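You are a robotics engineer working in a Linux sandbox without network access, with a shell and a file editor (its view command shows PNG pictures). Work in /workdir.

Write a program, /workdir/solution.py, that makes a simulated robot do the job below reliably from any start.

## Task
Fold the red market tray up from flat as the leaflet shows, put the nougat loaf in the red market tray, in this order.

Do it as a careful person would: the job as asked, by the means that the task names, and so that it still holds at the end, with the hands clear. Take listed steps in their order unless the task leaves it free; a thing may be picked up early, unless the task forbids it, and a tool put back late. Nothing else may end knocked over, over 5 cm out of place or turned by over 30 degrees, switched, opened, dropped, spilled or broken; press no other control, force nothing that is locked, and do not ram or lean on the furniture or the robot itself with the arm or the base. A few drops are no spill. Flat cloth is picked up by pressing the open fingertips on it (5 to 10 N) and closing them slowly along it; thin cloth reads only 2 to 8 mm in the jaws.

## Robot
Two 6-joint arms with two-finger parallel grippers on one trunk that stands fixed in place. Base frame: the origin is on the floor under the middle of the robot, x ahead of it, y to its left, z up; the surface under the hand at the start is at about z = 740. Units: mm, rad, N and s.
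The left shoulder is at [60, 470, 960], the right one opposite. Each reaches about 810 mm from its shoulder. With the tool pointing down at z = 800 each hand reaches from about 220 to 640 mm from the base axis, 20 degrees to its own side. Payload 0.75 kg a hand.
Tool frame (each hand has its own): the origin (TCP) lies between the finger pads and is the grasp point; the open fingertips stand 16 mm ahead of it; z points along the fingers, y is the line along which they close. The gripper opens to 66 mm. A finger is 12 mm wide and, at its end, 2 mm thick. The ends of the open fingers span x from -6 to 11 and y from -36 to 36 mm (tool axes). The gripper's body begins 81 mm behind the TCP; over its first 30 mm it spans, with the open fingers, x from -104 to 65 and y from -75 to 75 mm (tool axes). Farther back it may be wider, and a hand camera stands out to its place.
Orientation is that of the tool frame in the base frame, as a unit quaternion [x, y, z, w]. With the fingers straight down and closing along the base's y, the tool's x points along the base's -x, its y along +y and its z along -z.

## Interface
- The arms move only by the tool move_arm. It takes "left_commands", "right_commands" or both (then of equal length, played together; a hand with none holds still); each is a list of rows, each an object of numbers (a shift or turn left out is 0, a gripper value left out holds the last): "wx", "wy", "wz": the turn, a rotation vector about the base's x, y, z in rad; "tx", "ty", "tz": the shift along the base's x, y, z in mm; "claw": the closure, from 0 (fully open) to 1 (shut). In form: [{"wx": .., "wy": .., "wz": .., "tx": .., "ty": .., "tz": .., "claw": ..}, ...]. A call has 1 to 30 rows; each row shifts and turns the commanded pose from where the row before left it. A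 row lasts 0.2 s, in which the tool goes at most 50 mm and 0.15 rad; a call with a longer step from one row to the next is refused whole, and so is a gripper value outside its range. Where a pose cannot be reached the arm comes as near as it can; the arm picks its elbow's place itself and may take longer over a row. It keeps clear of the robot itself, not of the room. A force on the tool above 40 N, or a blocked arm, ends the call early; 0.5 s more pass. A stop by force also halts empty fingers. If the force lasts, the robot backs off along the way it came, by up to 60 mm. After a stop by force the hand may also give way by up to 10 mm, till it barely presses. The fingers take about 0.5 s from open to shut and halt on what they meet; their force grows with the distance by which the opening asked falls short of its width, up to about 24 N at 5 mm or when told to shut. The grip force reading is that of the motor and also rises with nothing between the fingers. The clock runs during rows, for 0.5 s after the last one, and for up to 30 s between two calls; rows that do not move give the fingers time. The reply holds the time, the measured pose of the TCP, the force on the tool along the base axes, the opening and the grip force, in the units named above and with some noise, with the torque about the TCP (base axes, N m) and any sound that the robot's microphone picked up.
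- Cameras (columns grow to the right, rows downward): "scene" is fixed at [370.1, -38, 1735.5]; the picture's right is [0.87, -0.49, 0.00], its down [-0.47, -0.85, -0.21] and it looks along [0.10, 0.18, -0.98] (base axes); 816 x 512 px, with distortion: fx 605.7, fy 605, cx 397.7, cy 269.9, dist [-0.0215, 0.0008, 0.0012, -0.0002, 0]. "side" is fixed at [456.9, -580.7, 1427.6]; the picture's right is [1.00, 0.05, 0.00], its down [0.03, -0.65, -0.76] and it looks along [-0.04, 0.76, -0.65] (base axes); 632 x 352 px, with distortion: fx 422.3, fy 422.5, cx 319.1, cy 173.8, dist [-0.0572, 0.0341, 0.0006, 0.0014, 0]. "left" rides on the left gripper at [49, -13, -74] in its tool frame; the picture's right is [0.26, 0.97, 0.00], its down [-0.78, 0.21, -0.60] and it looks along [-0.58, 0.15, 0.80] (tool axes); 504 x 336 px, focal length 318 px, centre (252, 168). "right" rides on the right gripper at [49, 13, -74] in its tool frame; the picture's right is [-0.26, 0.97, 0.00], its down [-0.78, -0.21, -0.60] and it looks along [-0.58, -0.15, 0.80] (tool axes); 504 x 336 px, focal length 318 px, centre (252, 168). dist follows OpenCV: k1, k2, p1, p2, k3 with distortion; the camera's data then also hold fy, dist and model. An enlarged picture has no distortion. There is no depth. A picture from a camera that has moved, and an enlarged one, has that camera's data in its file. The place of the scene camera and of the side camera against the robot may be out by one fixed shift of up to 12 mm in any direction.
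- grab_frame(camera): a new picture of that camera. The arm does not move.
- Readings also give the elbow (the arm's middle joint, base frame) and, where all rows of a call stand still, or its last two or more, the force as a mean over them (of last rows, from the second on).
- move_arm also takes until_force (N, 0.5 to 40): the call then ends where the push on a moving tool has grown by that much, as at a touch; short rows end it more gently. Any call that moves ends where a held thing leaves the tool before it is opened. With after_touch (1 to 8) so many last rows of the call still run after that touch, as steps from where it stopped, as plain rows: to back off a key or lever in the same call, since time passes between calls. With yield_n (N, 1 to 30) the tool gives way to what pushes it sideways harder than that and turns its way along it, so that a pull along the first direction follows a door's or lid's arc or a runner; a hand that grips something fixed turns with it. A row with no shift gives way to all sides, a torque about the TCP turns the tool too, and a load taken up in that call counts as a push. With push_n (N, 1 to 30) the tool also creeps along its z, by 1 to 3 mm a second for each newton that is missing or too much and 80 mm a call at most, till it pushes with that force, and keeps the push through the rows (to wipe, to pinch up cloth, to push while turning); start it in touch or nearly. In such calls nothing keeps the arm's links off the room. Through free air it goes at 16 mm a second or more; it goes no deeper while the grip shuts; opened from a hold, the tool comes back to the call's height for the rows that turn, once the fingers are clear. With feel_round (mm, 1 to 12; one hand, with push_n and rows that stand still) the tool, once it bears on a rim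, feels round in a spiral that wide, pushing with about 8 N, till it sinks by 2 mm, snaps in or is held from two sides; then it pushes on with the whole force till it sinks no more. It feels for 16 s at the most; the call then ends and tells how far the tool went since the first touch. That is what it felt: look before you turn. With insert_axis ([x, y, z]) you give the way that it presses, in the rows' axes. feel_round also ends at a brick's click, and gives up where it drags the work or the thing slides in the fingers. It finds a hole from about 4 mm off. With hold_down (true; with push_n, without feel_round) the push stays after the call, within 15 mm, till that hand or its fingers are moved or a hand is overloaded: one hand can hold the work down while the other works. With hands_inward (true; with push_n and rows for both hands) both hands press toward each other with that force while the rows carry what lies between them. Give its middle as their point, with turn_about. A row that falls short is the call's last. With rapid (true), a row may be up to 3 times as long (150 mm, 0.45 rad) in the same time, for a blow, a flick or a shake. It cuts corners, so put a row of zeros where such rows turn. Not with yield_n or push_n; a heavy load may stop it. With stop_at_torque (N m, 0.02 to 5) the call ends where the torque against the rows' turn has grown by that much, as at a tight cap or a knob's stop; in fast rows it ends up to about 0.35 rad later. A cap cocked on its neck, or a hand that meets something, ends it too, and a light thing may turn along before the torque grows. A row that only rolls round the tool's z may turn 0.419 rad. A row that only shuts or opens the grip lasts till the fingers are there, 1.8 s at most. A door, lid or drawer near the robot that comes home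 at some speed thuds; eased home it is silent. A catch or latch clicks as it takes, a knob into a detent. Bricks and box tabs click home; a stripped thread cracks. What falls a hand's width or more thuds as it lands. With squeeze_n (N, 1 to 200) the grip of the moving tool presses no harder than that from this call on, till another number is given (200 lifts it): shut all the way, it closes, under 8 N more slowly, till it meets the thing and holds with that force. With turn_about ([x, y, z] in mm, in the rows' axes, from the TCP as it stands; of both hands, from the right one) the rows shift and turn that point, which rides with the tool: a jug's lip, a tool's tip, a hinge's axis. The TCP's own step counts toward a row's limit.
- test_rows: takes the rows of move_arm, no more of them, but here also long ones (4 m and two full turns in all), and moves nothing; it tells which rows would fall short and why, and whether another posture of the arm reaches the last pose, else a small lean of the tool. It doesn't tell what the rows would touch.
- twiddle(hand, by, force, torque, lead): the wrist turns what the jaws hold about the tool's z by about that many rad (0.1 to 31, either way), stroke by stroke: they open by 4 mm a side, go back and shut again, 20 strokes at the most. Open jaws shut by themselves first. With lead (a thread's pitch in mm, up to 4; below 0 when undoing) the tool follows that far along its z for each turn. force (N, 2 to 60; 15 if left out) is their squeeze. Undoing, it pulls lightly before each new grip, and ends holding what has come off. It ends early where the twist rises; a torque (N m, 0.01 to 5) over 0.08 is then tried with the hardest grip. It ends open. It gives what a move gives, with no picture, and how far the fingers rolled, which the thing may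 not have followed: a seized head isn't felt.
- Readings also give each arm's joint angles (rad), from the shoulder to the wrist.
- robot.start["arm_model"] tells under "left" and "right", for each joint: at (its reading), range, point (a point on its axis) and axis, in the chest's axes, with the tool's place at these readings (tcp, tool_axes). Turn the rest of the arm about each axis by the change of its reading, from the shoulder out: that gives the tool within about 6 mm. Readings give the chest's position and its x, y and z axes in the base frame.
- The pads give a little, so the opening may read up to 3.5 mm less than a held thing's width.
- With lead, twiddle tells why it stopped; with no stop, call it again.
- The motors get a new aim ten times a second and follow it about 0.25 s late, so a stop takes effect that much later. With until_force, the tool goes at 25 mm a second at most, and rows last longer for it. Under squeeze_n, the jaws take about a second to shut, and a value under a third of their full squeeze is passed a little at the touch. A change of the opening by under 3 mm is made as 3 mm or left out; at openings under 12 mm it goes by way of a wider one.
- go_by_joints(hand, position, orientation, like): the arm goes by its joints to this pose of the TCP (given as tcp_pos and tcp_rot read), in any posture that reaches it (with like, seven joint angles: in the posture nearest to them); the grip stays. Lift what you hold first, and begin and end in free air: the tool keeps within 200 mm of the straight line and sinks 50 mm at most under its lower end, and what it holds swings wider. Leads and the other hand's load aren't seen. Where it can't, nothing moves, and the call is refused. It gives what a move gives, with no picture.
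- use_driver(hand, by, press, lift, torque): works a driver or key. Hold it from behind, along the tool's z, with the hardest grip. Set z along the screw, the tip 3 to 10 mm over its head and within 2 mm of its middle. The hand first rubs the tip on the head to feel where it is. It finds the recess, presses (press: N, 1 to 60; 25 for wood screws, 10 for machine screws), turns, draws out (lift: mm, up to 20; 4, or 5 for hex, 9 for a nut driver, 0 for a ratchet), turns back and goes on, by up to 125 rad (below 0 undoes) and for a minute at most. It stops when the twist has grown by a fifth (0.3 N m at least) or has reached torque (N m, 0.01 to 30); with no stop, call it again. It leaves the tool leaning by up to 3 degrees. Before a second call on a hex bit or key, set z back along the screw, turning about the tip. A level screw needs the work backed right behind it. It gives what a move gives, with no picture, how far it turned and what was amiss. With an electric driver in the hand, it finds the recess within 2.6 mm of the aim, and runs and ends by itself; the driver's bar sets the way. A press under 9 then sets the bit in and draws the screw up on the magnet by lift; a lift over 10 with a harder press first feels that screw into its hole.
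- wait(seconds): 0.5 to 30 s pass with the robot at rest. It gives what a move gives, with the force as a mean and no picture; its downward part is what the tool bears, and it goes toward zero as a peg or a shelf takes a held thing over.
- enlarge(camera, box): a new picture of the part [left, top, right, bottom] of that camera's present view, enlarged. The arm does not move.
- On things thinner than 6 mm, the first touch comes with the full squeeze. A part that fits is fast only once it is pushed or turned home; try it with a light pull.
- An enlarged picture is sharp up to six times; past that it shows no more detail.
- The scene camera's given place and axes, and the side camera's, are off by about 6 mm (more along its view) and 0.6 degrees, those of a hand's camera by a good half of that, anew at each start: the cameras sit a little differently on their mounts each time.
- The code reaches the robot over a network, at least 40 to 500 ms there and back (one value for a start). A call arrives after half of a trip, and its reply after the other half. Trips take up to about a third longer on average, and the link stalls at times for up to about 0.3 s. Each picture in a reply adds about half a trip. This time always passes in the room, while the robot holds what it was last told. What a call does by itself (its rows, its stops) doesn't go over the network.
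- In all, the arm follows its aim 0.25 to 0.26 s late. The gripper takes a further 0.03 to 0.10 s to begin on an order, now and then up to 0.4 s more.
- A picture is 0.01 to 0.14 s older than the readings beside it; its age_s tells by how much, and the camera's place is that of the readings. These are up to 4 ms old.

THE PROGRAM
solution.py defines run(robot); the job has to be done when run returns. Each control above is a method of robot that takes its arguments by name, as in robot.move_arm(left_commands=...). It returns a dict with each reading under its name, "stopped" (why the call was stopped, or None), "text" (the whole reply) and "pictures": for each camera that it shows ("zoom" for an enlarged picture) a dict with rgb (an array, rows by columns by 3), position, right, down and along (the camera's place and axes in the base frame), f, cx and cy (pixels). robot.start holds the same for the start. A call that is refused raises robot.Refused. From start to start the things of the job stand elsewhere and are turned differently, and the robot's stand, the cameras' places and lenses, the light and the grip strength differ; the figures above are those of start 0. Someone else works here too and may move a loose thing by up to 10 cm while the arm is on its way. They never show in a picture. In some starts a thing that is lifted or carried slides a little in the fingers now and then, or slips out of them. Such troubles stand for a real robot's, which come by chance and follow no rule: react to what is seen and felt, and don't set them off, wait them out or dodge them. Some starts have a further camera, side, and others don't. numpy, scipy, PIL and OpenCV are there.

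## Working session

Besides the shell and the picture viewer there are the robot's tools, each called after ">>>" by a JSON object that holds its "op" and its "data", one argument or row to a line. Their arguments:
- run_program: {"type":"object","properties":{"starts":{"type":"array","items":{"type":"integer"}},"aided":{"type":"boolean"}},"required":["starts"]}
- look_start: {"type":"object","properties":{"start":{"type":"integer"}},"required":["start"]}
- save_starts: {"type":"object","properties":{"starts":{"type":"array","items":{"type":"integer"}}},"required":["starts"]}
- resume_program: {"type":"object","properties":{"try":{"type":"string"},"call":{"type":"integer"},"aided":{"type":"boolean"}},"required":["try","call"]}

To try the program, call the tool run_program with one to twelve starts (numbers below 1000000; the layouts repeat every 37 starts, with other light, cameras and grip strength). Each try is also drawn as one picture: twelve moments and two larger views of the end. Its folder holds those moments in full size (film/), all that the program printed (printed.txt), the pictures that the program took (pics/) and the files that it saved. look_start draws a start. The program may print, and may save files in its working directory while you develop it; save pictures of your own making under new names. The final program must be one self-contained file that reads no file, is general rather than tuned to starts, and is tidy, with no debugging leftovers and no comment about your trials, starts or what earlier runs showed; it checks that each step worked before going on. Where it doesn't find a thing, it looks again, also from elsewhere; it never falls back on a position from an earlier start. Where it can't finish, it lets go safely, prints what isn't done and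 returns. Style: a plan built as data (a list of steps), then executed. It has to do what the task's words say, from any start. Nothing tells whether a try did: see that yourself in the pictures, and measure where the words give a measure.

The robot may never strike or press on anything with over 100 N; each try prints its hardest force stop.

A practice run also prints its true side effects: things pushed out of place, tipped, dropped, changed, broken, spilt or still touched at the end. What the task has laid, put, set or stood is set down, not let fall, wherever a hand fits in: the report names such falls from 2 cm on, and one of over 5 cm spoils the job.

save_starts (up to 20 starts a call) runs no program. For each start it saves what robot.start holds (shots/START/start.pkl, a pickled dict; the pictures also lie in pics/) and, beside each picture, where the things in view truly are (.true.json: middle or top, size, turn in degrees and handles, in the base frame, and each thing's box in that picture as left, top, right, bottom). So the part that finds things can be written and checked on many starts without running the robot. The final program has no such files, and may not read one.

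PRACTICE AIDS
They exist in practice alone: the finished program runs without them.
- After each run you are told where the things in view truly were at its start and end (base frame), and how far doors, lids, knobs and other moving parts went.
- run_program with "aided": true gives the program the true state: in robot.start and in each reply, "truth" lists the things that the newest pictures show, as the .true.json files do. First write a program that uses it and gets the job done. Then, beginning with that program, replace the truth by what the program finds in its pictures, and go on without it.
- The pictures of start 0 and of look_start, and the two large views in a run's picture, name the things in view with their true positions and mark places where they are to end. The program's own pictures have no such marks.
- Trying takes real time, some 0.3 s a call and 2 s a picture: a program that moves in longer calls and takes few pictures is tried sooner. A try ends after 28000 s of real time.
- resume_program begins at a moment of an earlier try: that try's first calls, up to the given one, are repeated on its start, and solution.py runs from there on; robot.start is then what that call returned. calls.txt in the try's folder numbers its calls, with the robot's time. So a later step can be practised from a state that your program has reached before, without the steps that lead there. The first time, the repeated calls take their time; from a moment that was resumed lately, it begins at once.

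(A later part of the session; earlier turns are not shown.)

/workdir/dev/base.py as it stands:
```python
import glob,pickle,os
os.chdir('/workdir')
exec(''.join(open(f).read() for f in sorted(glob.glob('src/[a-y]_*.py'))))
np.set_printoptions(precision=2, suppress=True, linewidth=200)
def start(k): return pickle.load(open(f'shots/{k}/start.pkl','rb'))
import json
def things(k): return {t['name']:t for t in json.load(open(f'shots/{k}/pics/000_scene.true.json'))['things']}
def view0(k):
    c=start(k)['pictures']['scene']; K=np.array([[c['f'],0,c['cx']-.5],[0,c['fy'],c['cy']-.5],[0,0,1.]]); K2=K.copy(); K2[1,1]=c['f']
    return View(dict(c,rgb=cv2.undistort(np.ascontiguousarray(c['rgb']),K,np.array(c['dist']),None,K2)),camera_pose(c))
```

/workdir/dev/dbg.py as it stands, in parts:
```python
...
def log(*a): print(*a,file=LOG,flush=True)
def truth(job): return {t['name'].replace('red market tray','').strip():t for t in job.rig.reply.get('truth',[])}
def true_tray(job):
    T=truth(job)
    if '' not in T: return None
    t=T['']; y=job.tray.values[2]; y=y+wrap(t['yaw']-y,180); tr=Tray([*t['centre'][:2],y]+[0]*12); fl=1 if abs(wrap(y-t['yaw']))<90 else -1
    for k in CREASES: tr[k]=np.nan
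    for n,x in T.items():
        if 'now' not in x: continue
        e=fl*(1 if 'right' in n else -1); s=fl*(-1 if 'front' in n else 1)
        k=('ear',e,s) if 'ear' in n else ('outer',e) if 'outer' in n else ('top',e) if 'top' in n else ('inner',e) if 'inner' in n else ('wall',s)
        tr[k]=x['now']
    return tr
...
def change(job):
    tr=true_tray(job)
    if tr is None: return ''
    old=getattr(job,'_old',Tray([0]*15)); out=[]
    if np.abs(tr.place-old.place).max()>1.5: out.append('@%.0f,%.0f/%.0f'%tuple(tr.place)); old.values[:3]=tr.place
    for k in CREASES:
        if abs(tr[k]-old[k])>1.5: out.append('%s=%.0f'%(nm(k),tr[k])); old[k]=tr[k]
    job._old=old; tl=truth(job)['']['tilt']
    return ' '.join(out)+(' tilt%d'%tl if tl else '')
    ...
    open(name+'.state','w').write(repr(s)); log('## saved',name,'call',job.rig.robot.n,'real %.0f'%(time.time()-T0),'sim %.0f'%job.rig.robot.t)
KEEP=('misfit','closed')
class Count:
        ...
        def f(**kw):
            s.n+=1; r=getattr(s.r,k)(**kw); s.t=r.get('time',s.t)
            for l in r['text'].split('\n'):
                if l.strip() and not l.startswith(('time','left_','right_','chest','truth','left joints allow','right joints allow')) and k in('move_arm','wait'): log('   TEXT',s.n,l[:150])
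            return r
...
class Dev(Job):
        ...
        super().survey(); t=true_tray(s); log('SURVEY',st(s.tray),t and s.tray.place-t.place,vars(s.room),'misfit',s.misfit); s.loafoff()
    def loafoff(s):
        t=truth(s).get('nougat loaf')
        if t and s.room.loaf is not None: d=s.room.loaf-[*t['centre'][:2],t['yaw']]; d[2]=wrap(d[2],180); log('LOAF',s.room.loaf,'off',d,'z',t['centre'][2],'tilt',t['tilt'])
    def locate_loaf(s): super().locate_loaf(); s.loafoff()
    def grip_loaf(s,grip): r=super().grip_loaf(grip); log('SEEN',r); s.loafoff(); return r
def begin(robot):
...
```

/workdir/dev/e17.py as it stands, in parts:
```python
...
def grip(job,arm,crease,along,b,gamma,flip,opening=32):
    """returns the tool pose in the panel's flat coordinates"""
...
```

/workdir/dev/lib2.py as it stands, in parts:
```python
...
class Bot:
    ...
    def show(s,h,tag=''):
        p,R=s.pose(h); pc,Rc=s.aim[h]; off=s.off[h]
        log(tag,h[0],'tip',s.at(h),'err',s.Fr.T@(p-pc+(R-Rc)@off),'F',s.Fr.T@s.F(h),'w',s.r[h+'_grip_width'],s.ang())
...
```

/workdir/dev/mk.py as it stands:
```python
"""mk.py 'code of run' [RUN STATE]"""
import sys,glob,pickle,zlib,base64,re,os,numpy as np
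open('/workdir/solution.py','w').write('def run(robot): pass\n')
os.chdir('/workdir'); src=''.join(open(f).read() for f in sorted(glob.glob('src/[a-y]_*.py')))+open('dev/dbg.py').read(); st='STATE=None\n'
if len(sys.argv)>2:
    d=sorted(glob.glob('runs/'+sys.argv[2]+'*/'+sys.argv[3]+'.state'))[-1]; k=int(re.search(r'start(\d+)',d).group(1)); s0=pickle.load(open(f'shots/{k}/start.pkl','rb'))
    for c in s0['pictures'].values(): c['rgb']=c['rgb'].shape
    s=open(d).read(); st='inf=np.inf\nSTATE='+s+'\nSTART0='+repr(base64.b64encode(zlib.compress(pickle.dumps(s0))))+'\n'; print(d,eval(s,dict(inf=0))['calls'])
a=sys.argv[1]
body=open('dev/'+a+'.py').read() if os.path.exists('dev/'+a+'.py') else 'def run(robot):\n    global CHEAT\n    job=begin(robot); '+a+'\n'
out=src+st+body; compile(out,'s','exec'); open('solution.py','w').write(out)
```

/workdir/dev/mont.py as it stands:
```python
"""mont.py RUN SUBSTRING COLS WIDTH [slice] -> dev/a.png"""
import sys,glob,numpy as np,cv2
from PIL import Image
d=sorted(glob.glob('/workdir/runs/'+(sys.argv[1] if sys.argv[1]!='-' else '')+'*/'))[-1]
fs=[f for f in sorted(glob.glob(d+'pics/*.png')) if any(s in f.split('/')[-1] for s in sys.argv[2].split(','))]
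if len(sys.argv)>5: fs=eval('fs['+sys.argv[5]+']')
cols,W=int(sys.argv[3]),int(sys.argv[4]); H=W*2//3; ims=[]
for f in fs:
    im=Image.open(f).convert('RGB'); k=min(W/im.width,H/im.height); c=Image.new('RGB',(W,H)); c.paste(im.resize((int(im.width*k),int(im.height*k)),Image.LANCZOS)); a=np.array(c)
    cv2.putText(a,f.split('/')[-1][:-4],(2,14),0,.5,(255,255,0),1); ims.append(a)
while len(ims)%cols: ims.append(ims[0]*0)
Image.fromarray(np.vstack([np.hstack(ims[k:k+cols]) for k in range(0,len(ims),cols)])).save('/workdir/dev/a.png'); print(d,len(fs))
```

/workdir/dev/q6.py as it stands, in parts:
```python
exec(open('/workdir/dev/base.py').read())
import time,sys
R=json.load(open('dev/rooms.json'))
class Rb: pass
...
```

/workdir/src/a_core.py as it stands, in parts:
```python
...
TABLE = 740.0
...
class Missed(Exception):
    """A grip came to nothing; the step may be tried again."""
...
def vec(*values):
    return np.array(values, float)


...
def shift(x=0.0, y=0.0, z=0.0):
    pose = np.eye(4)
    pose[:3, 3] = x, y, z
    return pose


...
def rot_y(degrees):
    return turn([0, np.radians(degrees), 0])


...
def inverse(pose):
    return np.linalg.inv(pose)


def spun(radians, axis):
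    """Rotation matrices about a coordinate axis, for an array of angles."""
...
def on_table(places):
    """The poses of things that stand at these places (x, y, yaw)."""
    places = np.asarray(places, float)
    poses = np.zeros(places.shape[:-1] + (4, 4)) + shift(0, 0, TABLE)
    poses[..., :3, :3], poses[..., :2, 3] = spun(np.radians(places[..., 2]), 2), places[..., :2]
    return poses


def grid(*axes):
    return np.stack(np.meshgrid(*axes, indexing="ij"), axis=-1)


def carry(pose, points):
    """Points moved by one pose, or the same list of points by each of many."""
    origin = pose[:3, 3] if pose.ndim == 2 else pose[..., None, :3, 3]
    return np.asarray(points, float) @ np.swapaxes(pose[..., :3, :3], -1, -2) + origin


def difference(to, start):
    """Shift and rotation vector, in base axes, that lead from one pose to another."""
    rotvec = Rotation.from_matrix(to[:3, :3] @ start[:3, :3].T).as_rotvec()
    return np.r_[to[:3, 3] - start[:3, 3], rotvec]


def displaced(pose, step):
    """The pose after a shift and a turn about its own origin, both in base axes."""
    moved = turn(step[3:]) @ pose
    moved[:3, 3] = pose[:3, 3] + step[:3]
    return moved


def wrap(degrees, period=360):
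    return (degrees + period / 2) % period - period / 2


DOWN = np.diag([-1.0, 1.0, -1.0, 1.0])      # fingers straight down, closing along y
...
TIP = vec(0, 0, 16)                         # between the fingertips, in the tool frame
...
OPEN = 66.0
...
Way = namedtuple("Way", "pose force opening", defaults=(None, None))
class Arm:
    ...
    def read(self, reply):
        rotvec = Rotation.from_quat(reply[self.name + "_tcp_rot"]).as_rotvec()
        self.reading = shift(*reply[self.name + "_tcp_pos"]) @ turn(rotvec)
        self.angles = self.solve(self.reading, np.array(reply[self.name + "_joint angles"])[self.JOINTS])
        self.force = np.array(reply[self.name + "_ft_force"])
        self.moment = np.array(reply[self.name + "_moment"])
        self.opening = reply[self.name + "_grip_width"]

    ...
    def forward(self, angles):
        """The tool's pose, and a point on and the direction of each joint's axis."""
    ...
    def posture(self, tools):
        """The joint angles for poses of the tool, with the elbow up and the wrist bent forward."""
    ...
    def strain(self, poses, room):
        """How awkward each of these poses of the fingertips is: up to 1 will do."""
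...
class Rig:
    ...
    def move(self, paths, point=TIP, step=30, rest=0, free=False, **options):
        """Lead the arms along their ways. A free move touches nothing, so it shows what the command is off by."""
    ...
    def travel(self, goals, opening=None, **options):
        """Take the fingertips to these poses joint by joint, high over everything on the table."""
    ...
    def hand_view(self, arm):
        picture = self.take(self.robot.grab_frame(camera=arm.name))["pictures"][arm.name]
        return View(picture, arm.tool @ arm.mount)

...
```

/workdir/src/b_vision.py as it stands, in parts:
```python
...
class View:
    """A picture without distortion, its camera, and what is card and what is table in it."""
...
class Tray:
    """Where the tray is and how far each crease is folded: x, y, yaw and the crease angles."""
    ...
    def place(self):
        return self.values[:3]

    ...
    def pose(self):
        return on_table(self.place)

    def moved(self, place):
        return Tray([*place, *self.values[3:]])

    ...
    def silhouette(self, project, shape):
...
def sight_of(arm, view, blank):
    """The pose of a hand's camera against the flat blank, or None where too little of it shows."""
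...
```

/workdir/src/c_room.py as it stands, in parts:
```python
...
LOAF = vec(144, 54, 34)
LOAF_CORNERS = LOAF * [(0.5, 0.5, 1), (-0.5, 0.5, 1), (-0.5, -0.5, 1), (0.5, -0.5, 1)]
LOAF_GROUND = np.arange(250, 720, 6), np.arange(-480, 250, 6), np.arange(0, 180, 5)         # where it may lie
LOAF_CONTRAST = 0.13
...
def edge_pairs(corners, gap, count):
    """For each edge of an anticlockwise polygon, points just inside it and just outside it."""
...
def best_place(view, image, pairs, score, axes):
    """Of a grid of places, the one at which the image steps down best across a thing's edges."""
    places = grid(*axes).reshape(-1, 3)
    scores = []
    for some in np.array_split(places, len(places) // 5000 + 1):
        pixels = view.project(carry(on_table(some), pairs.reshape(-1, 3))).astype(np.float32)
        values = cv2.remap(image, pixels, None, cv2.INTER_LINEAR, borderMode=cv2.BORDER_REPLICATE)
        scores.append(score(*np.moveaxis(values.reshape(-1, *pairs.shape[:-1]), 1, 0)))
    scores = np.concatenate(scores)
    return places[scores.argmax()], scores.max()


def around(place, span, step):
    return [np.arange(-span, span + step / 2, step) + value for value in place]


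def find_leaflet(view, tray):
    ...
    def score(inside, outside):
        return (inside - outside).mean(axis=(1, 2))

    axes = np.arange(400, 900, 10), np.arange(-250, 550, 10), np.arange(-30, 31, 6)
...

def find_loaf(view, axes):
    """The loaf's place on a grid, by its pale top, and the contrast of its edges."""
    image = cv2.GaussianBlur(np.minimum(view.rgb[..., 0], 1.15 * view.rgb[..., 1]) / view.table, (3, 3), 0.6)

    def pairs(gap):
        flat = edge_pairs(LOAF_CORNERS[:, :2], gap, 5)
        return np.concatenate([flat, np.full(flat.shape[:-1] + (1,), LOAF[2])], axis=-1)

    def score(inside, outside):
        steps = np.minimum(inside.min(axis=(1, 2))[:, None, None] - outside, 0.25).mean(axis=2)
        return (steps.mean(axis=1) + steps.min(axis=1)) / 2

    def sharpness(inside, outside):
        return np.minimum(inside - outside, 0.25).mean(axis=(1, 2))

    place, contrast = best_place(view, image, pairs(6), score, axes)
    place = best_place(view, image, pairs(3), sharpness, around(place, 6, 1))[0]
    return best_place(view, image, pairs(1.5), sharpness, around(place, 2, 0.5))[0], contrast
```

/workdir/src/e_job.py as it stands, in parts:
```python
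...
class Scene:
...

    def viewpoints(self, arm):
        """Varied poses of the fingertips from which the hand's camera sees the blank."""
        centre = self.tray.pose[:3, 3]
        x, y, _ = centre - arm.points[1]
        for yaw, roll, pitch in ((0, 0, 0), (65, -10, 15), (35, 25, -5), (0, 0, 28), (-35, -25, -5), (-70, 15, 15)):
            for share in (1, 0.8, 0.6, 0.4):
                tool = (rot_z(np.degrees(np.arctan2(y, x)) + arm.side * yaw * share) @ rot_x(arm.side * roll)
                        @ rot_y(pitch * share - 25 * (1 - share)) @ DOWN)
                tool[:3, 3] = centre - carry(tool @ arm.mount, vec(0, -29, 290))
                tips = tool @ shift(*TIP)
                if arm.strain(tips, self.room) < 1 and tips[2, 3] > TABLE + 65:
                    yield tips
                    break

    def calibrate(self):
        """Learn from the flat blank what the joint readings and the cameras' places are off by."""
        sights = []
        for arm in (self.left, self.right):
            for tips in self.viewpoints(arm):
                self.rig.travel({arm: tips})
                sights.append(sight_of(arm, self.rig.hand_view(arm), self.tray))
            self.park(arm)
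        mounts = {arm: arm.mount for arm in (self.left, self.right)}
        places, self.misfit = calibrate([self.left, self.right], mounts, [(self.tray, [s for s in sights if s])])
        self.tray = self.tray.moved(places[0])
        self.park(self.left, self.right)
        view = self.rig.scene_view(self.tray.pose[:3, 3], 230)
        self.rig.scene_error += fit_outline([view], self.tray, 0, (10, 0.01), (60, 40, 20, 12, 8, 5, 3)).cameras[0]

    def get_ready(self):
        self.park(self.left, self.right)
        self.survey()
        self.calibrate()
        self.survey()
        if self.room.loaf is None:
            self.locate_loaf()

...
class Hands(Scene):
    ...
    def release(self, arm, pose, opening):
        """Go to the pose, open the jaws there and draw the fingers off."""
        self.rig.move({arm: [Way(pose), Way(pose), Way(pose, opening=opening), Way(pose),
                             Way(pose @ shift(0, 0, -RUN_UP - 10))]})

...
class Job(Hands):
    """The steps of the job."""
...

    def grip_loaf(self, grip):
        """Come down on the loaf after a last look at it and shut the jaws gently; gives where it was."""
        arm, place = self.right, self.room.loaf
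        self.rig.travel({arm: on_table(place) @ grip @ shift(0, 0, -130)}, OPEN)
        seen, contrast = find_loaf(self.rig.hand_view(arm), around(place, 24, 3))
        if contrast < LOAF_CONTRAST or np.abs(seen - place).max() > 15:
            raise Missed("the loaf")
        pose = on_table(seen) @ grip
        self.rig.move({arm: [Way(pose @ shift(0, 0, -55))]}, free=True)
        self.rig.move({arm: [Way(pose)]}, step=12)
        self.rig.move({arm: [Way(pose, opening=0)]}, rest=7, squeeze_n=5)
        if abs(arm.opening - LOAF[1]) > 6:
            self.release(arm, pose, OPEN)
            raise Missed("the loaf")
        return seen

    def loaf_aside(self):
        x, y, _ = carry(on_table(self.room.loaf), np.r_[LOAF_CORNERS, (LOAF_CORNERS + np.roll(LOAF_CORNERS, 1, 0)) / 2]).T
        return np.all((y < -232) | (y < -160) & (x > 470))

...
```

View /workdir/start0/pics/000_scene.png

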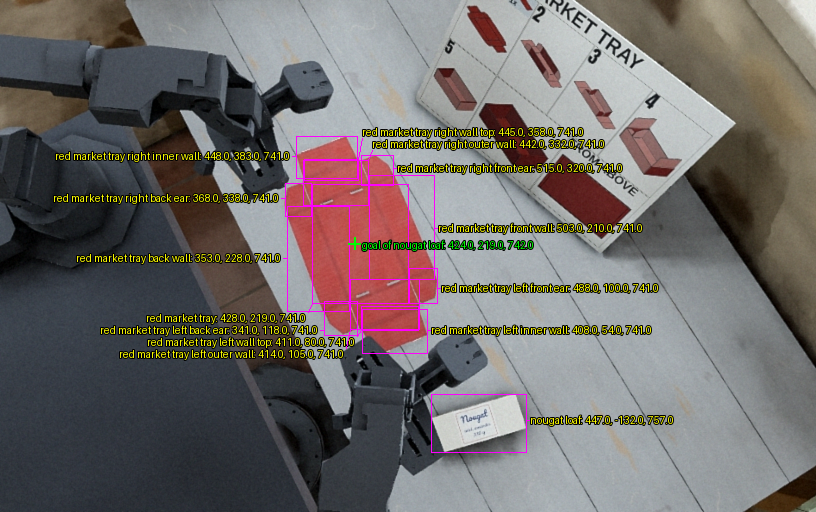

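```bash
cd /workdir && python3 - <<'E'
import re
s=open('src/e_job.py').read()
a=s.index('    def viewpoints(self, arm):'); b=s.index('    def calibrate(self):')
s=s[:a]+'''    def viewpoints(self, arm, centre, distances):
        """Easy poses of the fingertips from which the hand's camera looks at a place, and from how far."""
        yaw, roll, pitch, distance = grid(np.radians(np.arange(0, 360, 15)), *[np.radians(vec(0, 15, -15, 30, -30))] * 2,
                                          distances).reshape(-1, 4).T
        tools = np.tile(np.eye(4), (len(yaw), 1, 1))
        tools[:, :3, :3] = spun(yaw, 2) @ spun(roll, 0) @ spun(pitch, 1) @ DOWN[:3, :3]
        target = carry(arm.mount, distance[:, None] * vec(0, -0.13, 1))
        tools[:, :3, 3] = centre - np.einsum("nij,nj->ni", tools[:, :3, :3], target)
        tips = tools @ shift(*TIP)
        easy = ((tools @ arm.mount)[:, 2, 2] < -0.6) & (tips[:, 2, 3] > TABLE + 65) & (arm.strain(tips, self.room) < 1)
        return tips[easy], distance[easy]

    def varied_viewpoints(self, arm, count=6):
        """Views of the blank from close by, in postures that differ as much as they can."""
        tips, distance = self.viewpoints(arm, self.tray.pose[:3, 3], np.arange(290, 500, 40))
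        angles = arm.posture(tips @ shift(*-TIP))
        chosen, apart = [], np.linalg.norm(angles - angles.mean(axis=0), axis=1)
        for _ in range(count):
            chosen.append((apart / distance ** 2).argmax())
            apart = np.linalg.norm(angles[:, None] - angles[chosen], axis=2).min(axis=1)
        return tips[sorted(chosen, key=lambda i: angles[i, 5])]

'''+s[b:]
s=s.replace("for tips in self.viewpoints(arm):","for tips in self.varied_viewpoints(arm):")
s=s.replace('''        self.rig.travel({arm: on_table(place) @ grip @ shift(0, 0, -130)}, OPEN)
''','''        tips, _ = self.viewpoints(arm, on_table(place)[:3, 3] + vec(0, 0, LOAF[2]), [200])
        apart = arm.posture(tips @ shift(*-TIP)) - arm.posture(on_table(place) @ grip @ shift(*-TIP))
        self.rig.travel({arm: tips[np.linalg.norm(apart, axis=1).argmin()]}, OPEN)
''')
open('src/e_job.py','w').write(s)
E
cat > dev/q9.py <<'E'
exec(open('dev/base.py').read())
import sys
R=json.load(open('dev/rooms.json')); rng=np.random.default_rng(0)
class Rb: pass
for k in eval(sys.argv[1]):
    r=Rb(); r.start=start(k); job=Job(r); t=things(k)['red market tray']; job.tray=job.tray.moved([*t['centre'][:2],t['yaw']]); job.room.leaflet=np.array(R[str(k)]['leaflet'])
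    arms=[job.left,job.right]; S=[]; out=''
    for arm in arms:
        ds=[]
        for tips in job.varied_viewpoints(arm):
            tool=tips@shift(*-TIP); cam=tool@arm.mount; pic=dict(f=318,cx=252,cy=168,rgb=np.full((336,504,3),150,'u1')); v=View(pic,cam)
            m=cv2.GaussianBlur(job.tray.silhouette(v.project,(336,504)).astype('f4'),(5,5),1)[...,None]; pic['rgb']=(m*[200,60,60]+(1-m)*150); pic['rgb'][190:]=20
            arm.angles=arm.posture(tool); s=sight_of(arm,View(pic,cam),job.tray); ds.append(int(np.linalg.norm(cam[:3,3]-job.tray.pose[:3,3]))*(1 if s else -1))
            if s: S.append(s)
        out+=str(ds)
    doubt=np.r_[np.tile(np.r_[np.radians(vec(1,1,1,2,2,2)),5,5,5,[.007]*3],2),15,15,2]
    def cams(x):
        x=x*doubt; B=inverse(on_table(job.tray.place+x[24:])); o=[]
        for s in S:
            i=arms.index(s.arm)*12; o.append(s.weight@difference(B@s.arm.forward(s.angles+x[i:i+6])[0]@displaced(s.arm.mount,x[i+6:i+12]),s.camera))
        return np.concatenate(o)
    W=[(a,a.posture(on_table([400,y,yaw])@shift(0,0,40)@rot_y(p)@DOWN)) for a,y in((arms[0],330),(arms[0],150),(arms[1],-100),(arms[1],-240)) for yaw,p in((0,0),(90*a.side,20),(-60*a.side,-20))]
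    def work(x):
        x=x*doubt; B=inverse(on_table(job.tray.place+x[24:])); return np.concatenate([difference(B@a.forward(q+x[arms.index(a)*12:][:6])[0],B*0+np.eye(4))[:3] for a,q in W])
    def jac(f): z=np.zeros(27); f0=f(z); return np.transpose([(f(z+1e-3*u)-f0)/1e-3 for u in np.eye(27)])
    J=jac(cams); C=np.linalg.inv(J.T@J+np.eye(27)); G=jac(work); sd=np.sqrt(np.diag(G@C@G.T).reshape(4,3,3).sum(2).mean(1))
    print(k,job.tray.place[:2],out,sd,np.sqrt(np.diag(C))[24:]*doubt[24:])
E
python3 dev/q9.py '(0,1,4,5,8,10,11,14,20,21,24,25,35)'
```

```text
0 [428. 219.] [292, 292, 292, 292, 292, 292][292, 292, 292, 292, 332, 292] [0.45 0.52 0.87 1.  ] [0.44 0.54 0.08]
1 [423.   8.] [292, 292, 292, 292, 292, 292][292, 292, 292, 292, 292, 292] [0.59 0.45 0.49 0.56] [0.43 0.48 0.07]
4 [522. 216.] [292, 292, 292, 292, 292, 292][413, 413, 413, 453, 373, 373] [0.51 0.48 1.18 1.33] [0.58 0.82 0.09]
5 [321.  20.] [292, 292, 292, 292, 292, 292][292, 292, 292, 292, 292, 292] [0.5  0.39 0.48 0.54] [0.44 0.32 0.06]
8 [533. 230.] [292, 292, 292, 292, 292, 292][453, 413, 453, 494, 413, 413] [0.54 0.6  0.98 1.11] [0.47 0.59 0.08]
10 [281. 128.] [292, 292, 292, 292, 292, 292][292, 292, 292, 292, 292, 292] [0.81 0.69 0.61 0.73] [0.54 0.39 0.07]
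11 [506. 218.] [292, 292, 292, 292, 292, 292][373, 373, 373, 413, 373, 413] [0.4  0.45 0.97 1.09] [0.46 0.74 0.08]
14 [383.  44.] [292, 292, 292, 292, 292, 292][292, 292, 292, 292, 292, 292] [0.49 0.41 0.51 0.55] [0.48 0.44 0.06]
20 [295. 176.] [292, 292, 292, 292, 292, 292][292, 292, 292, 292, 292, 292] [0.54 0.56 0.75 0.9 ] [0.48 0.35 0.08]
21 [461.  35.] [292, 292, 292, 292, 292, 292][292, 292, 292, 292, 292, 292] [0.57 0.49 0.49 0.52] [0.53 0.54 0.07]
24 [468.   9.] [292, 292, 292, 292, 292, 292][292, 292, 292, 292, 292, 292] [0.59 0.5  0.5  0.56] [0.56 0.55 0.08]
25 [443. 285.] [292, 292, 292, 292, 292, 292][494, 453, 494, 453, 413, 453] [0.37 0.47 1.11 1.2 ] [0.42 0.67 0.09]
35 [520. 212.] [292, 292, 292, 292, 292, 292][413, 373, 413, 373, 373, 413] [0.49 0.52 1.07 1.2 ] [0.51 0.85 0.09]
```

```bash
cd /workdir && grep -n "varied_viewpoints" src/e_job.py && python3 dev/mk.py 'CHEAT=True; play(job)'
```

```text
51:    def varied_viewpoints(self, arm, count=6):
65:            for tips in self.varied_viewpoints(arm):
```

>>> {"op": "run_program", "data": {
  "starts": [0],
  "aided": true
}}

```text
start 0: the program ran to its end; ended at 272 s after 79 calls; force stops 0; side effects: nougat loaf broken; picture: runs/052_start0/film.png
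truly, at the start (base frame, mm): red market tray middle [428.0, 219.0, 741.0], turned 83.0 degrees; nougat loaf middle [447.0, -132.0, 757.0], turned -13.0 degrees; red market tray inside top [424.0, 219.0, 742.0], turned 83.0 degrees; red market tray left inner wall middle [408.0, 54.0, 741.0], turned to -0.0 degrees (shut 90.0, open 0.0); red market tray left wall top middle [411.0, 80.0, 741.0], turned to -0.0 degrees (shut 90.0, open 0.0); red market tray right back ear middle [368.0, 338.0, 741.0], turned to 0.0 degrees (shut 90.0, open 0.0); red market tray back wall middle [353.0, 228.0, 741.0], turned to -0.0 degrees (shut 90.0, open 0.0); red market tray left outer wall middle [414.0, 105.0, 741.0], turned to 0.0 degrees (shut 90.0, open 0.0); red market tray left back ear middle [341.0, 118.0, 741.0], turned to 0.0 degrees (shut 90.0, open 0.0); red market tray right outer wall middle [442.0, 332.0, 741.0], turned to 0.0 degrees (shut 90.0, open 0.0); red market tray right wall top middle [445.0, 358.0, 741.0], turned to -0.0 degrees (shut 90.0, open 0.0); red market tray right inner wall middle [448.0, 383.0, 741.0], turned to -0.0 degrees (shut 90.0, open 0.0); red market tray left front ear middle [488.0, 100.0, 741.0], turned to -0.0 degrees (shut 90.0, open 0.0); red market tray right front ear middle [515.0, 320.0, 741.0], turned to 0.0 degrees (shut 90.0, open 0.0); red market tray front wall middle [503.0, 210.0, 741.0], turned to -0.0 degrees (shut 90.0, open 0.0)
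truly, at the end (base frame, mm): red market tray middle [428.0, 219.0, 741.0], turned 83.0 degrees; nougat loaf middle [425.0, -78.0, 752.0], turned -14.0 degrees; red market tray inside top [424.0, 219.0, 742.0], turned 83.0 degrees; red market tray right back ear middle [368.0, 338.0, 741.0], turned to 0.0 degrees (shut 90.0, open 0.0); red market tray right inner wall middle [448.0, 383.0, 741.0], turned to -0.0 degrees (shut 90.0, open 0.0); red market tray right wall top middle [445.0, 358.0, 741.0], turned to -0.0 degrees (shut 90.0, open 0.0); red market tray right outer wall middle [442.0, 332.0, 741.0], turned to 0.0 degrees (shut 90.0, open 0.0); red market tray back wall middle [353.0, 228.0, 741.0], turned to -0.0 degrees (shut 90.0, open 0.0); red market tray right front ear middle [515.0, 320.0, 741.0], turned to 0.0 degrees (shut 90.0, open 0.0); red market tray front wall middle [503.0, 210.0, 741.0], turned to -0.0 degrees (shut 90.0, open 0.0); red market tray left back ear middle [341.0, 118.0, 741.0], turned to 0.0 degrees (shut 90.0, open 0.0); red market tray left outer wall middle [414.0, 105.0, 741.0], turned to 0.0 degrees (shut 90.0, open 0.0); red market tray left wall top middle [411.0, 80.0, 741.0], turned to -0.0 degrees (shut 90.0, open 0.0); red market tray left front ear middle [488.0, 100.0, 741.0], turned to -0.0 degrees (shut 90.0, open 0.0); red market tray left inner wall middle [408.0, 54.0, 741.0], turned to -0.0 degrees (shut 90.0, open 0.0)
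truly, parts that move: red market tray left inner wall turns from 90 (shut) to 0 (open) degrees: -0 at the start, -0 to -0 on the way, -0 at the end; red market tray left wall top turns from 90 (shut) to 0 (open) degrees: -0 at the start, -0 to -0 on the way, -0 at the end; red market tray right back ear turns from 90 (shut) to 0 (open) degrees: 0 at the start, 0 to 0 on the way, 0 at the end; red market tray back wall turns from 90 (shut) to 0 (open) degrees: -0 at the start, -0 to -0 on the way, -0 at the end; red market tray left outer wall turns from 90 (shut) to 0 (open) degrees: 0 at the start, 0 to 0 on the way, 0 at the end; red market tray left back ear turns from 90 (shut) to 0 (open) degrees: 0 at the start, 0 to 0 on the way, 0 at the end; red market tray right outer wall turns from 90 (shut) to 0 (open) degrees: 0 at the start, 0 to 0 on the way, 0 at the end; red market tray right wall top turns from 90 (shut) to 0 (open) degrees: -0 at the start, -0 to -0 on the way, -0 at the end
move the loaf out of the way: missed the loaf
move the loaf out of the way: missed the loaf
move the loaf out of the way: missed the loaf
move the loaf out of the way: missed the loaf
FAILED move the loaf out of the way
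```

```bash
cd /workdir && dev/C 052 . 200 | head -70; python3 dev/mont.py 052 right 4 400 '6:'; cat runs/052_start0/printed.txt | head
```

```text
runs/052_start0/
#### STEP 0 find the blank and the loaf
   1 travel<park  l e[-1,-1,-1] r[0,0,0] F[0,-3,-1] w66.0 r e[1,-1,4] r[0,0,0] F[1,-4,1] w66.0 | @428,219/83
SURVEY @441,223/83  [13.2  3.8 -0.3] {'near_edge': 268.0, 'leaflet': array([714., 199.,  19.]), 'loaf': array([ 457.5, -129. ,  166.5])} misfit inf
LOAF [ 457.5 -129.   166.5] off [10.5  3.  -0.5] z 757.0 tilt 0
SURVEY @428,216/83  [ 0.4 -2.5 -0.2] {'near_edge': 256.0, 'leaflet': array([701., 192.,  20.]), 'loaf': array([ 445. , -134.5,  166.5])} misfit 1.0174378810481277
LOAF [ 445.  -134.5  166.5] off [-2.  -2.5 -0.5] z 757.0 tilt 0
## saved s0 call 39 real 103 sim 136
#### STEP 1 move the loaf out of the way
 * clear_loaf right option 0 strain 0.39
   43 grip_loaf<grip_loaf  r e[0,0,0] r[0,0,0] F[0,-1,2] w66.0 | 
   44 grip_loaf<grip_loaf  r e[0,-1,0] r[0,0,0] F[1,-1,2] w66.0 | 
   45 grip_loaf<grip_loaf  r e[0,0,-1] r[0,0,0] F[1,-1,3] w47.5 | 
   46 release<grip_loaf  r e[0,0,-2] r[0,0,0] F[-1,0,-3] w66.0 | 
LOAF [ 444.5 -135.5  167. ] off [-2.5 -2.5 -1. ] z 757.0 tilt 0
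 * clear_loaf right option 0 strain 0.38
   53 grip_loaf<grip_loaf  r e[2,1,0] r[0,0,0] F[1,-1,2] w66.0 | 
   54 grip_loaf<grip_loaf  r e[1,2,1] r[0,0,0] F[1,-1,2] w66.0 | 
   55 grip_loaf<grip_loaf  r e[0,2,-1] r[0,0,0] F[0,0,4] w47.3 | 
   56 release<grip_loaf  r e[0,2,-3] r[0,0,0] F[-1,0,-3] w66.0 | 
LOAF [ 444. -137.  167.] off [-2. -3.  0.] z 757.0 tilt 0
 * clear_loaf right option 0 strain 0.36
   63 grip_loaf<grip_loaf  r e[2,2,0] r[0,0,0] F[1,-1,2] w66.0 | 
   64 grip_loaf<grip_loaf  r e[-1,1,-1] r[0,0,0] F[0,1,2] w66.0 | 
   65 grip_loaf<grip_loaf  r e[-3,1,-3] r[0,0,0] F[-3,3,2] w46.8 | 
   66 release<grip_loaf  r e[-1,-1,-3] r[0,0,0] F[0,1,-3] w65.8 | 
LOAF [ 443. -140.  168.] off [-2. -3.  0.] z 757.0 tilt 0
 * clear_loaf right option 0 strain 0.38
   73 grip_loaf<grip_loaf  r e[0,2,-1] r[0,0,0] F[0,1,2] w65.8 | 
   74 grip_loaf<grip_loaf  r e[5,0,10] r[0,-1,0] F[-1,3,16] w65.5 | 
   75 grip_loaf<grip_loaf  r e[8,2,6] r[-1,-1,0] F[4,-3,12] w0.0 | 
   76 release<grip_loaf  r e[-1,1,-2] r[0,0,0] F[0,1,-4] w66.0 | 
LOAF [422.5 -81.  165.5] off [-2.5 -3.  -0.5] z 752.0 tilt 0
Traceback (most recent call last):
  File "solution.py", line 1533, in play
    try: carry_out(job,step)
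         ~~~~~~~~~^^^^^^^^^^
  File "solution.py", line 1435, in carry_out
    raise Failed("it did not work")
<run_path>.Failed: it did not work
## saved fail call 79 real 200 sim 271
/workdir/runs/052_start0/ 5
move the loaf out of the way: missed the loaf
move the loaf out of the way: missed the loaf
move the loaf out of the way: missed the loaf
move the loaf out of the way: missed the loaf
FAILED move the loaf out of the way
```

View /workdir/runs/052_start0/film.png

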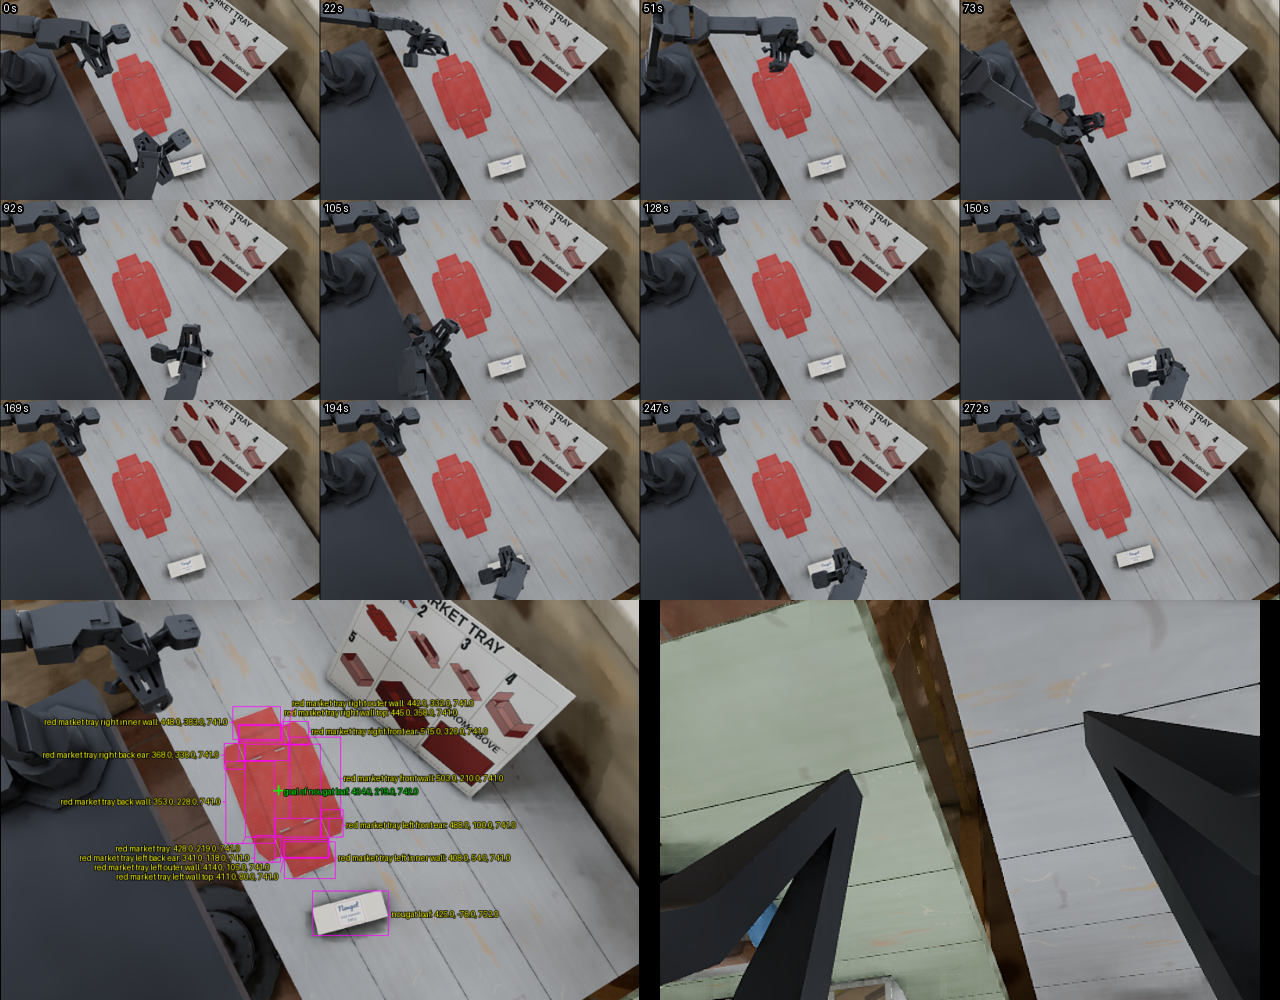

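```bash
cd /workdir && tail -n 22 runs/052_start0/calls.txt | cut -c1-200; ls runs/052_start0/ runs/052_start0/pics | tail -40
```

```text
58 203.1 s move_arm
59 203.4 s enlarge
60 214.3 s move_arm
61 215.8 s move_arm
62 216.2 s grab_frame
63 218.0 s move_arm
64 220.0 s move_arm
65 223.7 s move_arm
66 226.0 s move_arm
67 233.2 s move_arm
68 234.7 s move_arm
69 235.1 s enlarge
70 246.8 s move_arm
71 248.1 s move_arm
72 248.6 s grab_frame
73 250.6 s move_arm
74 252.6 s move_arm
75 259.9 s move_arm
76 262.4 s move_arm
77 269.8 s move_arm
78 271.0 s move_arm
79 271.4 s enlarge
014_left.json
014_left.png
018_left.json
018_left.png
022_left.json
022_left.png
026_left.json
026_left.png
033_right.json
033_right.png
036_right.json
036_right.png
039_right.json
039_right.png
042_right.json
042_right.png
044_right.json
044_right.png
047_right.json
047_right.png
053_zoom.json
053_zoom.png
054_zoom.json
054_zoom.png
058_right.json
058_right.png
067_zoom.json
067_zoom.png
071_right.json
071_right.png
079_zoom.json
079_zoom.png
083_right.json
083_right.png
091_zoom.json
091_zoom.png
095_right.json
095_right.png
103_zoom.json
103_zoom.png
```

View /workdir/dev/a.png

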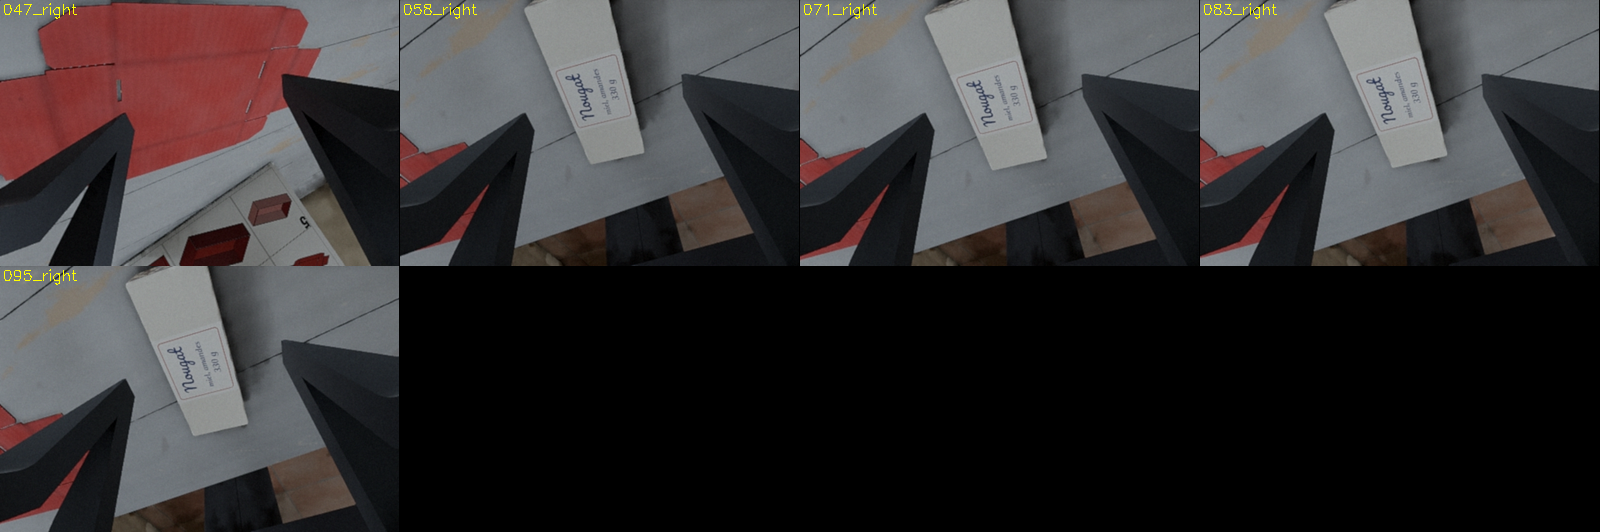

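```bash
cd /workdir && cat > solution.py <<'E'
def run(robot):
    print([(t['centre'],t['yaw']) for t in robot.start.get('truth',[]) if 'loaf' in t['name']], robot.start['right_tcp_pos'])
    r=robot.grab_frame(camera='right')
    print([(t['centre'],t['yaw']) for t in r.get('truth',[]) if 'loaf' in t['name']])
E
```

```text
(no output)
```

>>> {"op": "resume_program", "data": {
  "try": "052_start0",
  "call": 73,
  "aided": true
}}

```text
start 0: the program ran to its end; ended at 251 s after 1 calls; force stops 0; side effects: none; picture: runs/053_start0/film.png
truly, at the start (base frame, mm): red market tray middle [428.0, 219.0, 741.0], turned 83.0 degrees; nougat loaf middle [447.0, -132.0, 757.0], turned -13.0 degrees; red market tray inside top [424.0, 219.0, 742.0], turned 83.0 degrees; red market tray left inner wall middle [408.0, 54.0, 741.0], turned to -0.0 degrees (shut 90.0, open 0.0); red market tray left wall top middle [411.0, 80.0, 741.0], turned to -0.0 degrees (shut 90.0, open 0.0); red market tray right back ear middle [368.0, 338.0, 741.0], turned to 0.0 degrees (shut 90.0, open 0.0); red market tray back wall middle [353.0, 228.0, 741.0], turned to -0.0 degrees (shut 90.0, open 0.0); red market tray left outer wall middle [414.0, 105.0, 741.0], turned to 0.0 degrees (shut 90.0, open 0.0); red market tray left back ear middle [341.0, 118.0, 741.0], turned to 0.0 degrees (shut 90.0, open 0.0); red market tray right outer wall middle [442.0, 332.0, 741.0], turned to 0.0 degrees (shut 90.0, open 0.0); red market tray right wall top middle [445.0, 358.0, 741.0], turned to -0.0 degrees (shut 90.0, open 0.0); red market tray right inner wall middle [448.0, 383.0, 741.0], turned to -0.0 degrees (shut 90.0, open 0.0); red market tray left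 front ear middle [488.0, 100.0, 741.0], turned to -0.0 degrees (shut 90.0, open 0.0); red market tray right front ear middle [515.0, 320.0, 741.0], turned to 0.0 degrees (shut 90.0, open 0.0); red market tray front wall middle [503.0, 210.0, 741.0], turned to -0.0 degrees (shut 90.0, open 0.0)
truly, at the end (base frame, mm): red market tray middle [428.0, 219.0, 741.0], turned 83.0 degrees; nougat loaf middle [422.0, -78.0, 757.0], turned -12.0 degrees; red market tray inside top [424.0, 219.0, 742.0], turned 83.0 degrees; red market tray left inner wall middle [408.0, 54.0, 741.0], turned to -0.0 degrees (shut 90.0, open 0.0); red market tray left wall top middle [411.0, 80.0, 741.0], turned to -0.0 degrees (shut 90.0, open 0.0); red market tray right back ear middle [368.0, 338.0, 741.0], turned to 0.0 degrees (shut 90.0, open 0.0); red market tray left front ear middle [488.0, 100.0, 741.0], turned to -0.0 degrees (shut 90.0, open 0.0); red market tray left outer wall middle [414.0, 105.0, 741.0], turned to 0.0 degrees (shut 90.0, open 0.0); red market tray right inner wall middle [448.0, 383.0, 741.0], turned to -0.0 degrees (shut 90.0, open 0.0); red market tray right wall top middle [445.0, 358.0, 741.0], turned to -0.0 degrees (shut 90.0, open 0.0); red market tray right outer wall middle [442.0, 332.0, 741.0], turned to 0.0 degrees (shut 90.0, open 0.0); red market tray left back ear middle [341.0, 118.0, 741.0], turned to 0.0 degrees (shut 90.0, open 0.0); red market tray back wall middle [353.0, 228.0, 741.0], turned to -0.0 degrees (shut 90.0, open 0.0); red market tray right front ear middle [515.0, 320.0, 741.0], turned to 0.0 degrees (shut 90.0, open 0.0); red market tray front wall middle [503.0, 210.0, 741.0], turned to -0.0 degrees (shut 90.0, open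 0.0)
truly, parts that move: red market tray left inner wall turns from 90 (shut) to 0 (open) degrees: -0 at the start, -0 to -0 on the way, -0 at the end; red market tray left wall top turns from 90 (shut) to 0 (open) degrees: -0 at the start, -0 to -0 on the way, -0 at the end; red market tray right back ear turns from 90 (shut) to 0 (open) degrees: 0 at the start, 0 to 0 on the way, 0 at the end; red market tray back wall turns from 90 (shut) to 0 (open) degrees: -0 at the start, -0 to -0 on the way, -0 at the end; red market tray left outer wall turns from 90 (shut) to 0 (open) degrees: 0 at the start, 0 to 0 on the way, 0 at the end; red market tray left back ear turns from 90 (shut) to 0 (open) degrees: 0 at the start, 0 to 0 on the way, 0 at the end; red market tray right outer wall turns from 90 (shut) to 0 (open) degrees: 0 at the start, 0 to 0 on the way, 0 at the end; red market tray right wall top turns from 90 (shut) to 0 (open) degrees: -0 at the start, -0 to -0 on the way, -0 at the end
[([425.0, -85.0, 757.0], -12.0)] [443.5, -138.1, 824.2]
[([422.0, -78.0, 757.0], -12.0)]
```

```bash
cd /workdir
python3 - <<'E'
s=open('src/c_room.py').read()
s=s.replace("borderMode=cv2.BORDER_REPLICATE)","borderValue=np.nan)")
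s=s.replace('''def around(place, span, step):''','''def mean_seen(values, axis):
    """The mean of the values that lie within the picture."""
    return np.nansum(values, axis) / np.maximum(np.isfinite(values).sum(axis), 1)


def around(place, span, step):''')
s=s.replace("        return (inside - outside).mean(axis=(1, 2))\n","        return np.nan_to_num(inside - outside).mean(axis=(1, 2))\n")
a=s.index("def find_loaf(")
s=s[:a]+'''def find_loaf(view, axes, share=0.7):
    """The loaf's place on a grid, by its pale top, and the contrast of its edges; such a share of them must show."""
    image = cv2.GaussianBlur(np.minimum(view.rgb[..., 0], 1.15 * view.rgb[..., 1]) / view.table, (3, 3), 0.6)

    def pairs(gap):
        flat = edge_pairs(LOAF_CORNERS[:, :2], gap, 5)
        return np.concatenate([flat, np.full(flat.shape[:-1] + (1,), LOAF[2])], axis=-1)

    def score(inside, outside):
        steps = np.minimum(np.fmin.reduce(inside, axis=(1, 2), keepdims=True) - outside, 0.25)
        seen = np.isfinite(steps)
        weakest = np.where(seen.any(axis=2), mean_seen(steps, 2), 1).min(axis=1)
        return (mean_seen(steps, (1, 2)) + weakest) / 2 * (seen.mean(axis=(1, 2)) >= share)

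    def sharpness(inside, outside):
        return mean_seen(np.minimum(inside - outside, 0.25), (1, 2))

    place, contrast = best_place(view, image, pairs(6), score, axes)
    place = best_place(view, image, pairs(3), sharpness, around(place, 6, 1))[0]
    return best_place(view, image, pairs(1.5), sharpness, around(place, 2, 0.5))[0], contrast
'''
open('src/c_room.py','w').write(s)
s=open('src/e_job.py').read()
a=s.index("    def grip_loaf("); b=s.index("    def loaf_aside(")
s=s[:a]+'''    def grip_loaf(self, grip):
        """Come down on the loaf after a last look from just above it and shut the jaws gently; gives where it was."""
        arm, place = self.right, self.room.loaf
        hover = grip @ shift(0, 0, (LOAF[2] + 16 - grip[2, 3]) / grip[2, 2])
        self.rig.travel({arm: on_table(place) @ hover}, OPEN)
        self.rig.move({arm: [Way(on_table(place) @ hover)]}, free=True)
        seen, contrast = find_loaf(self.rig.hand_view(arm), around(place, 12, 3), 0.45)
        if contrast < LOAF_CONTRAST or np.abs(seen - place).max() > 10:
            raise Missed("the loaf")
        pose = on_table(seen) @ grip
        self.rig.move({arm: [Way(on_table(seen) @ hover), Way(pose)]}, step=12)
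        self.rig.move({arm: [Way(pose, opening=0)]}, rest=7, squeeze_n=5)
        if not LOAF[1] - 13 < arm.opening < LOAF[1] + 3:
            self.release(arm, pose, OPEN)
            raise Missed("the loaf")
        return seen

'''+s[b:]
s=s.replace('''    def viewpoints(self, arm, centre, distances):
        """Easy poses of the fingertips from which the hand's camera looks at a place, and from how far."""''','''    def viewpoints(self, arm, centre, distances):
        """Easy poses of the fingertips from which the hand's camera looks at a place, and from how far."""''')
open('src/e_job.py','w').write(s)
s=open('dev/dbg.py').read()
s=s.replace("    job._old=old; tl=","""    lo=truth(job).get('nougat loaf')
    if lo:
        p=np.array([*lo['centre'],lo['yaw']])
        if np.abs(p-getattr(job,'_lo',p*0)).max()>1.5: out.append('loaf%.0f,%.0f,%.0f/%.0f'%tuple(p)); job._lo=p
    job._old=old; tl=""")
s=s.replace("tr=Tray([*t['centre'][:2],y]+[0]*12);","tr=Tray([*np.array([*t['centre'][:2],y])+getattr(job,'off',0)]+[0]*12);")
s=s.replace("KEEP=('misfit','closed')","KEEP=('misfit','closed','off')")
s=s.replace("    def loafoff(s):","""    def get_ready(s):
        s.off=0; super().get_ready(); t=true_tray(s)
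        if t is not None: s.off=(s.tray.place-t.place).tolist()
    def loafoff(s):""")
open('dev/dbg.py','w').write(s)
E
cat > dev/q10.py <<'E'
exec(open('dev/base.py').read())
for k in range(37):
    v=view0(k); t=things(k).get('nougat loaf'); p,c=find_loaf(v,LOAF_GROUND); d=p-[*t['centre'][:2],t['yaw']]; d[2]=wrap(d[2],180)
    print(k,d.round().astype(int).tolist(),'%.2f'%c,end=' | ')
E
python3 dev/q10.py; python3 dev/mk.py 'CHEAT=True; job.off=[.4,-2.5,-.2]; play(job,1)' 052 s0
```

```text
0 [13, 4, -1] 0.06 | 1 [-19, 572, -82] 0.06 | 2 [-6, 16, 0] 0.25 | 3 [-60, 444, -54] 0.04 | 4 [-4, -6, 0] 0.25 | 5 [62, 446, -38] 0.05 | 6 [-92, 300, -82] 0.06 | 7 [-87, -122, -64] 0.07 | 8 [4, -6, 0] 0.25 | 9 [-224, -40, 14] 0.05 | 10 [-64, -241, -84] 0.04 | 11 [-106, 0, 8] 0.04 | 12 [6, 2, 0] 0.25 | 13 [299, 180, 26] 0.07 | 14 [118, -233, -28] 0.04 | 15 [-198, -6, 80] 0.04 | 16 [-26, -294, 79] 0.04 | 17 [-130, 222, -53] 0.04 | 18 [-150, -222, 12] 0.04 | 19 [6, -22, 0] 0.25 | 20 [-4, 312, 85] 0.06 | 21 [-6, 6, 0] 0.25 | 22 [15, -217, 20] 0.05 | 23 [-150, 11, 59] 0.06 | 24 [-16, -8, 0] 0.25 | 25 [10, 4, 0] 0.25 | 26 [15, -3, 1] 0.25 | 27 [15, 192, 26] 0.03 | 28 [-111, 456, -60] 0.05 | 29 [5, -6, 0] 0.25 | 30 [149, -240, 73] 0.04 | 31 [106, -204, -15] 0.06 | 32 [8, -5, 0] 0.25 | 33 [-8, -4, 0] 0.25 | 34 [-8, 2, 0] 0.25 | 35 [83, -160, -74] 0.06 | 36 [-244, 228, 18] 0.07 | Traceback (most recent call last):
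  File "/workdir/dev/mk.py", line 8, in <module>
    s=open(d).read(); st='inf=np.inf\nSTATE='+s+'\nSTART0='+repr(base64.b64encode(zlib.compress(pickle.dumps(s0))))+'\n'; print(d,eval(s,dict(inf=0))['calls'])
                                                                                                                                  ~~~~^^^^^^^^^^^^^^^
  File "<string>", line 1, in <module>
NameError: name 'np' is not defined
```

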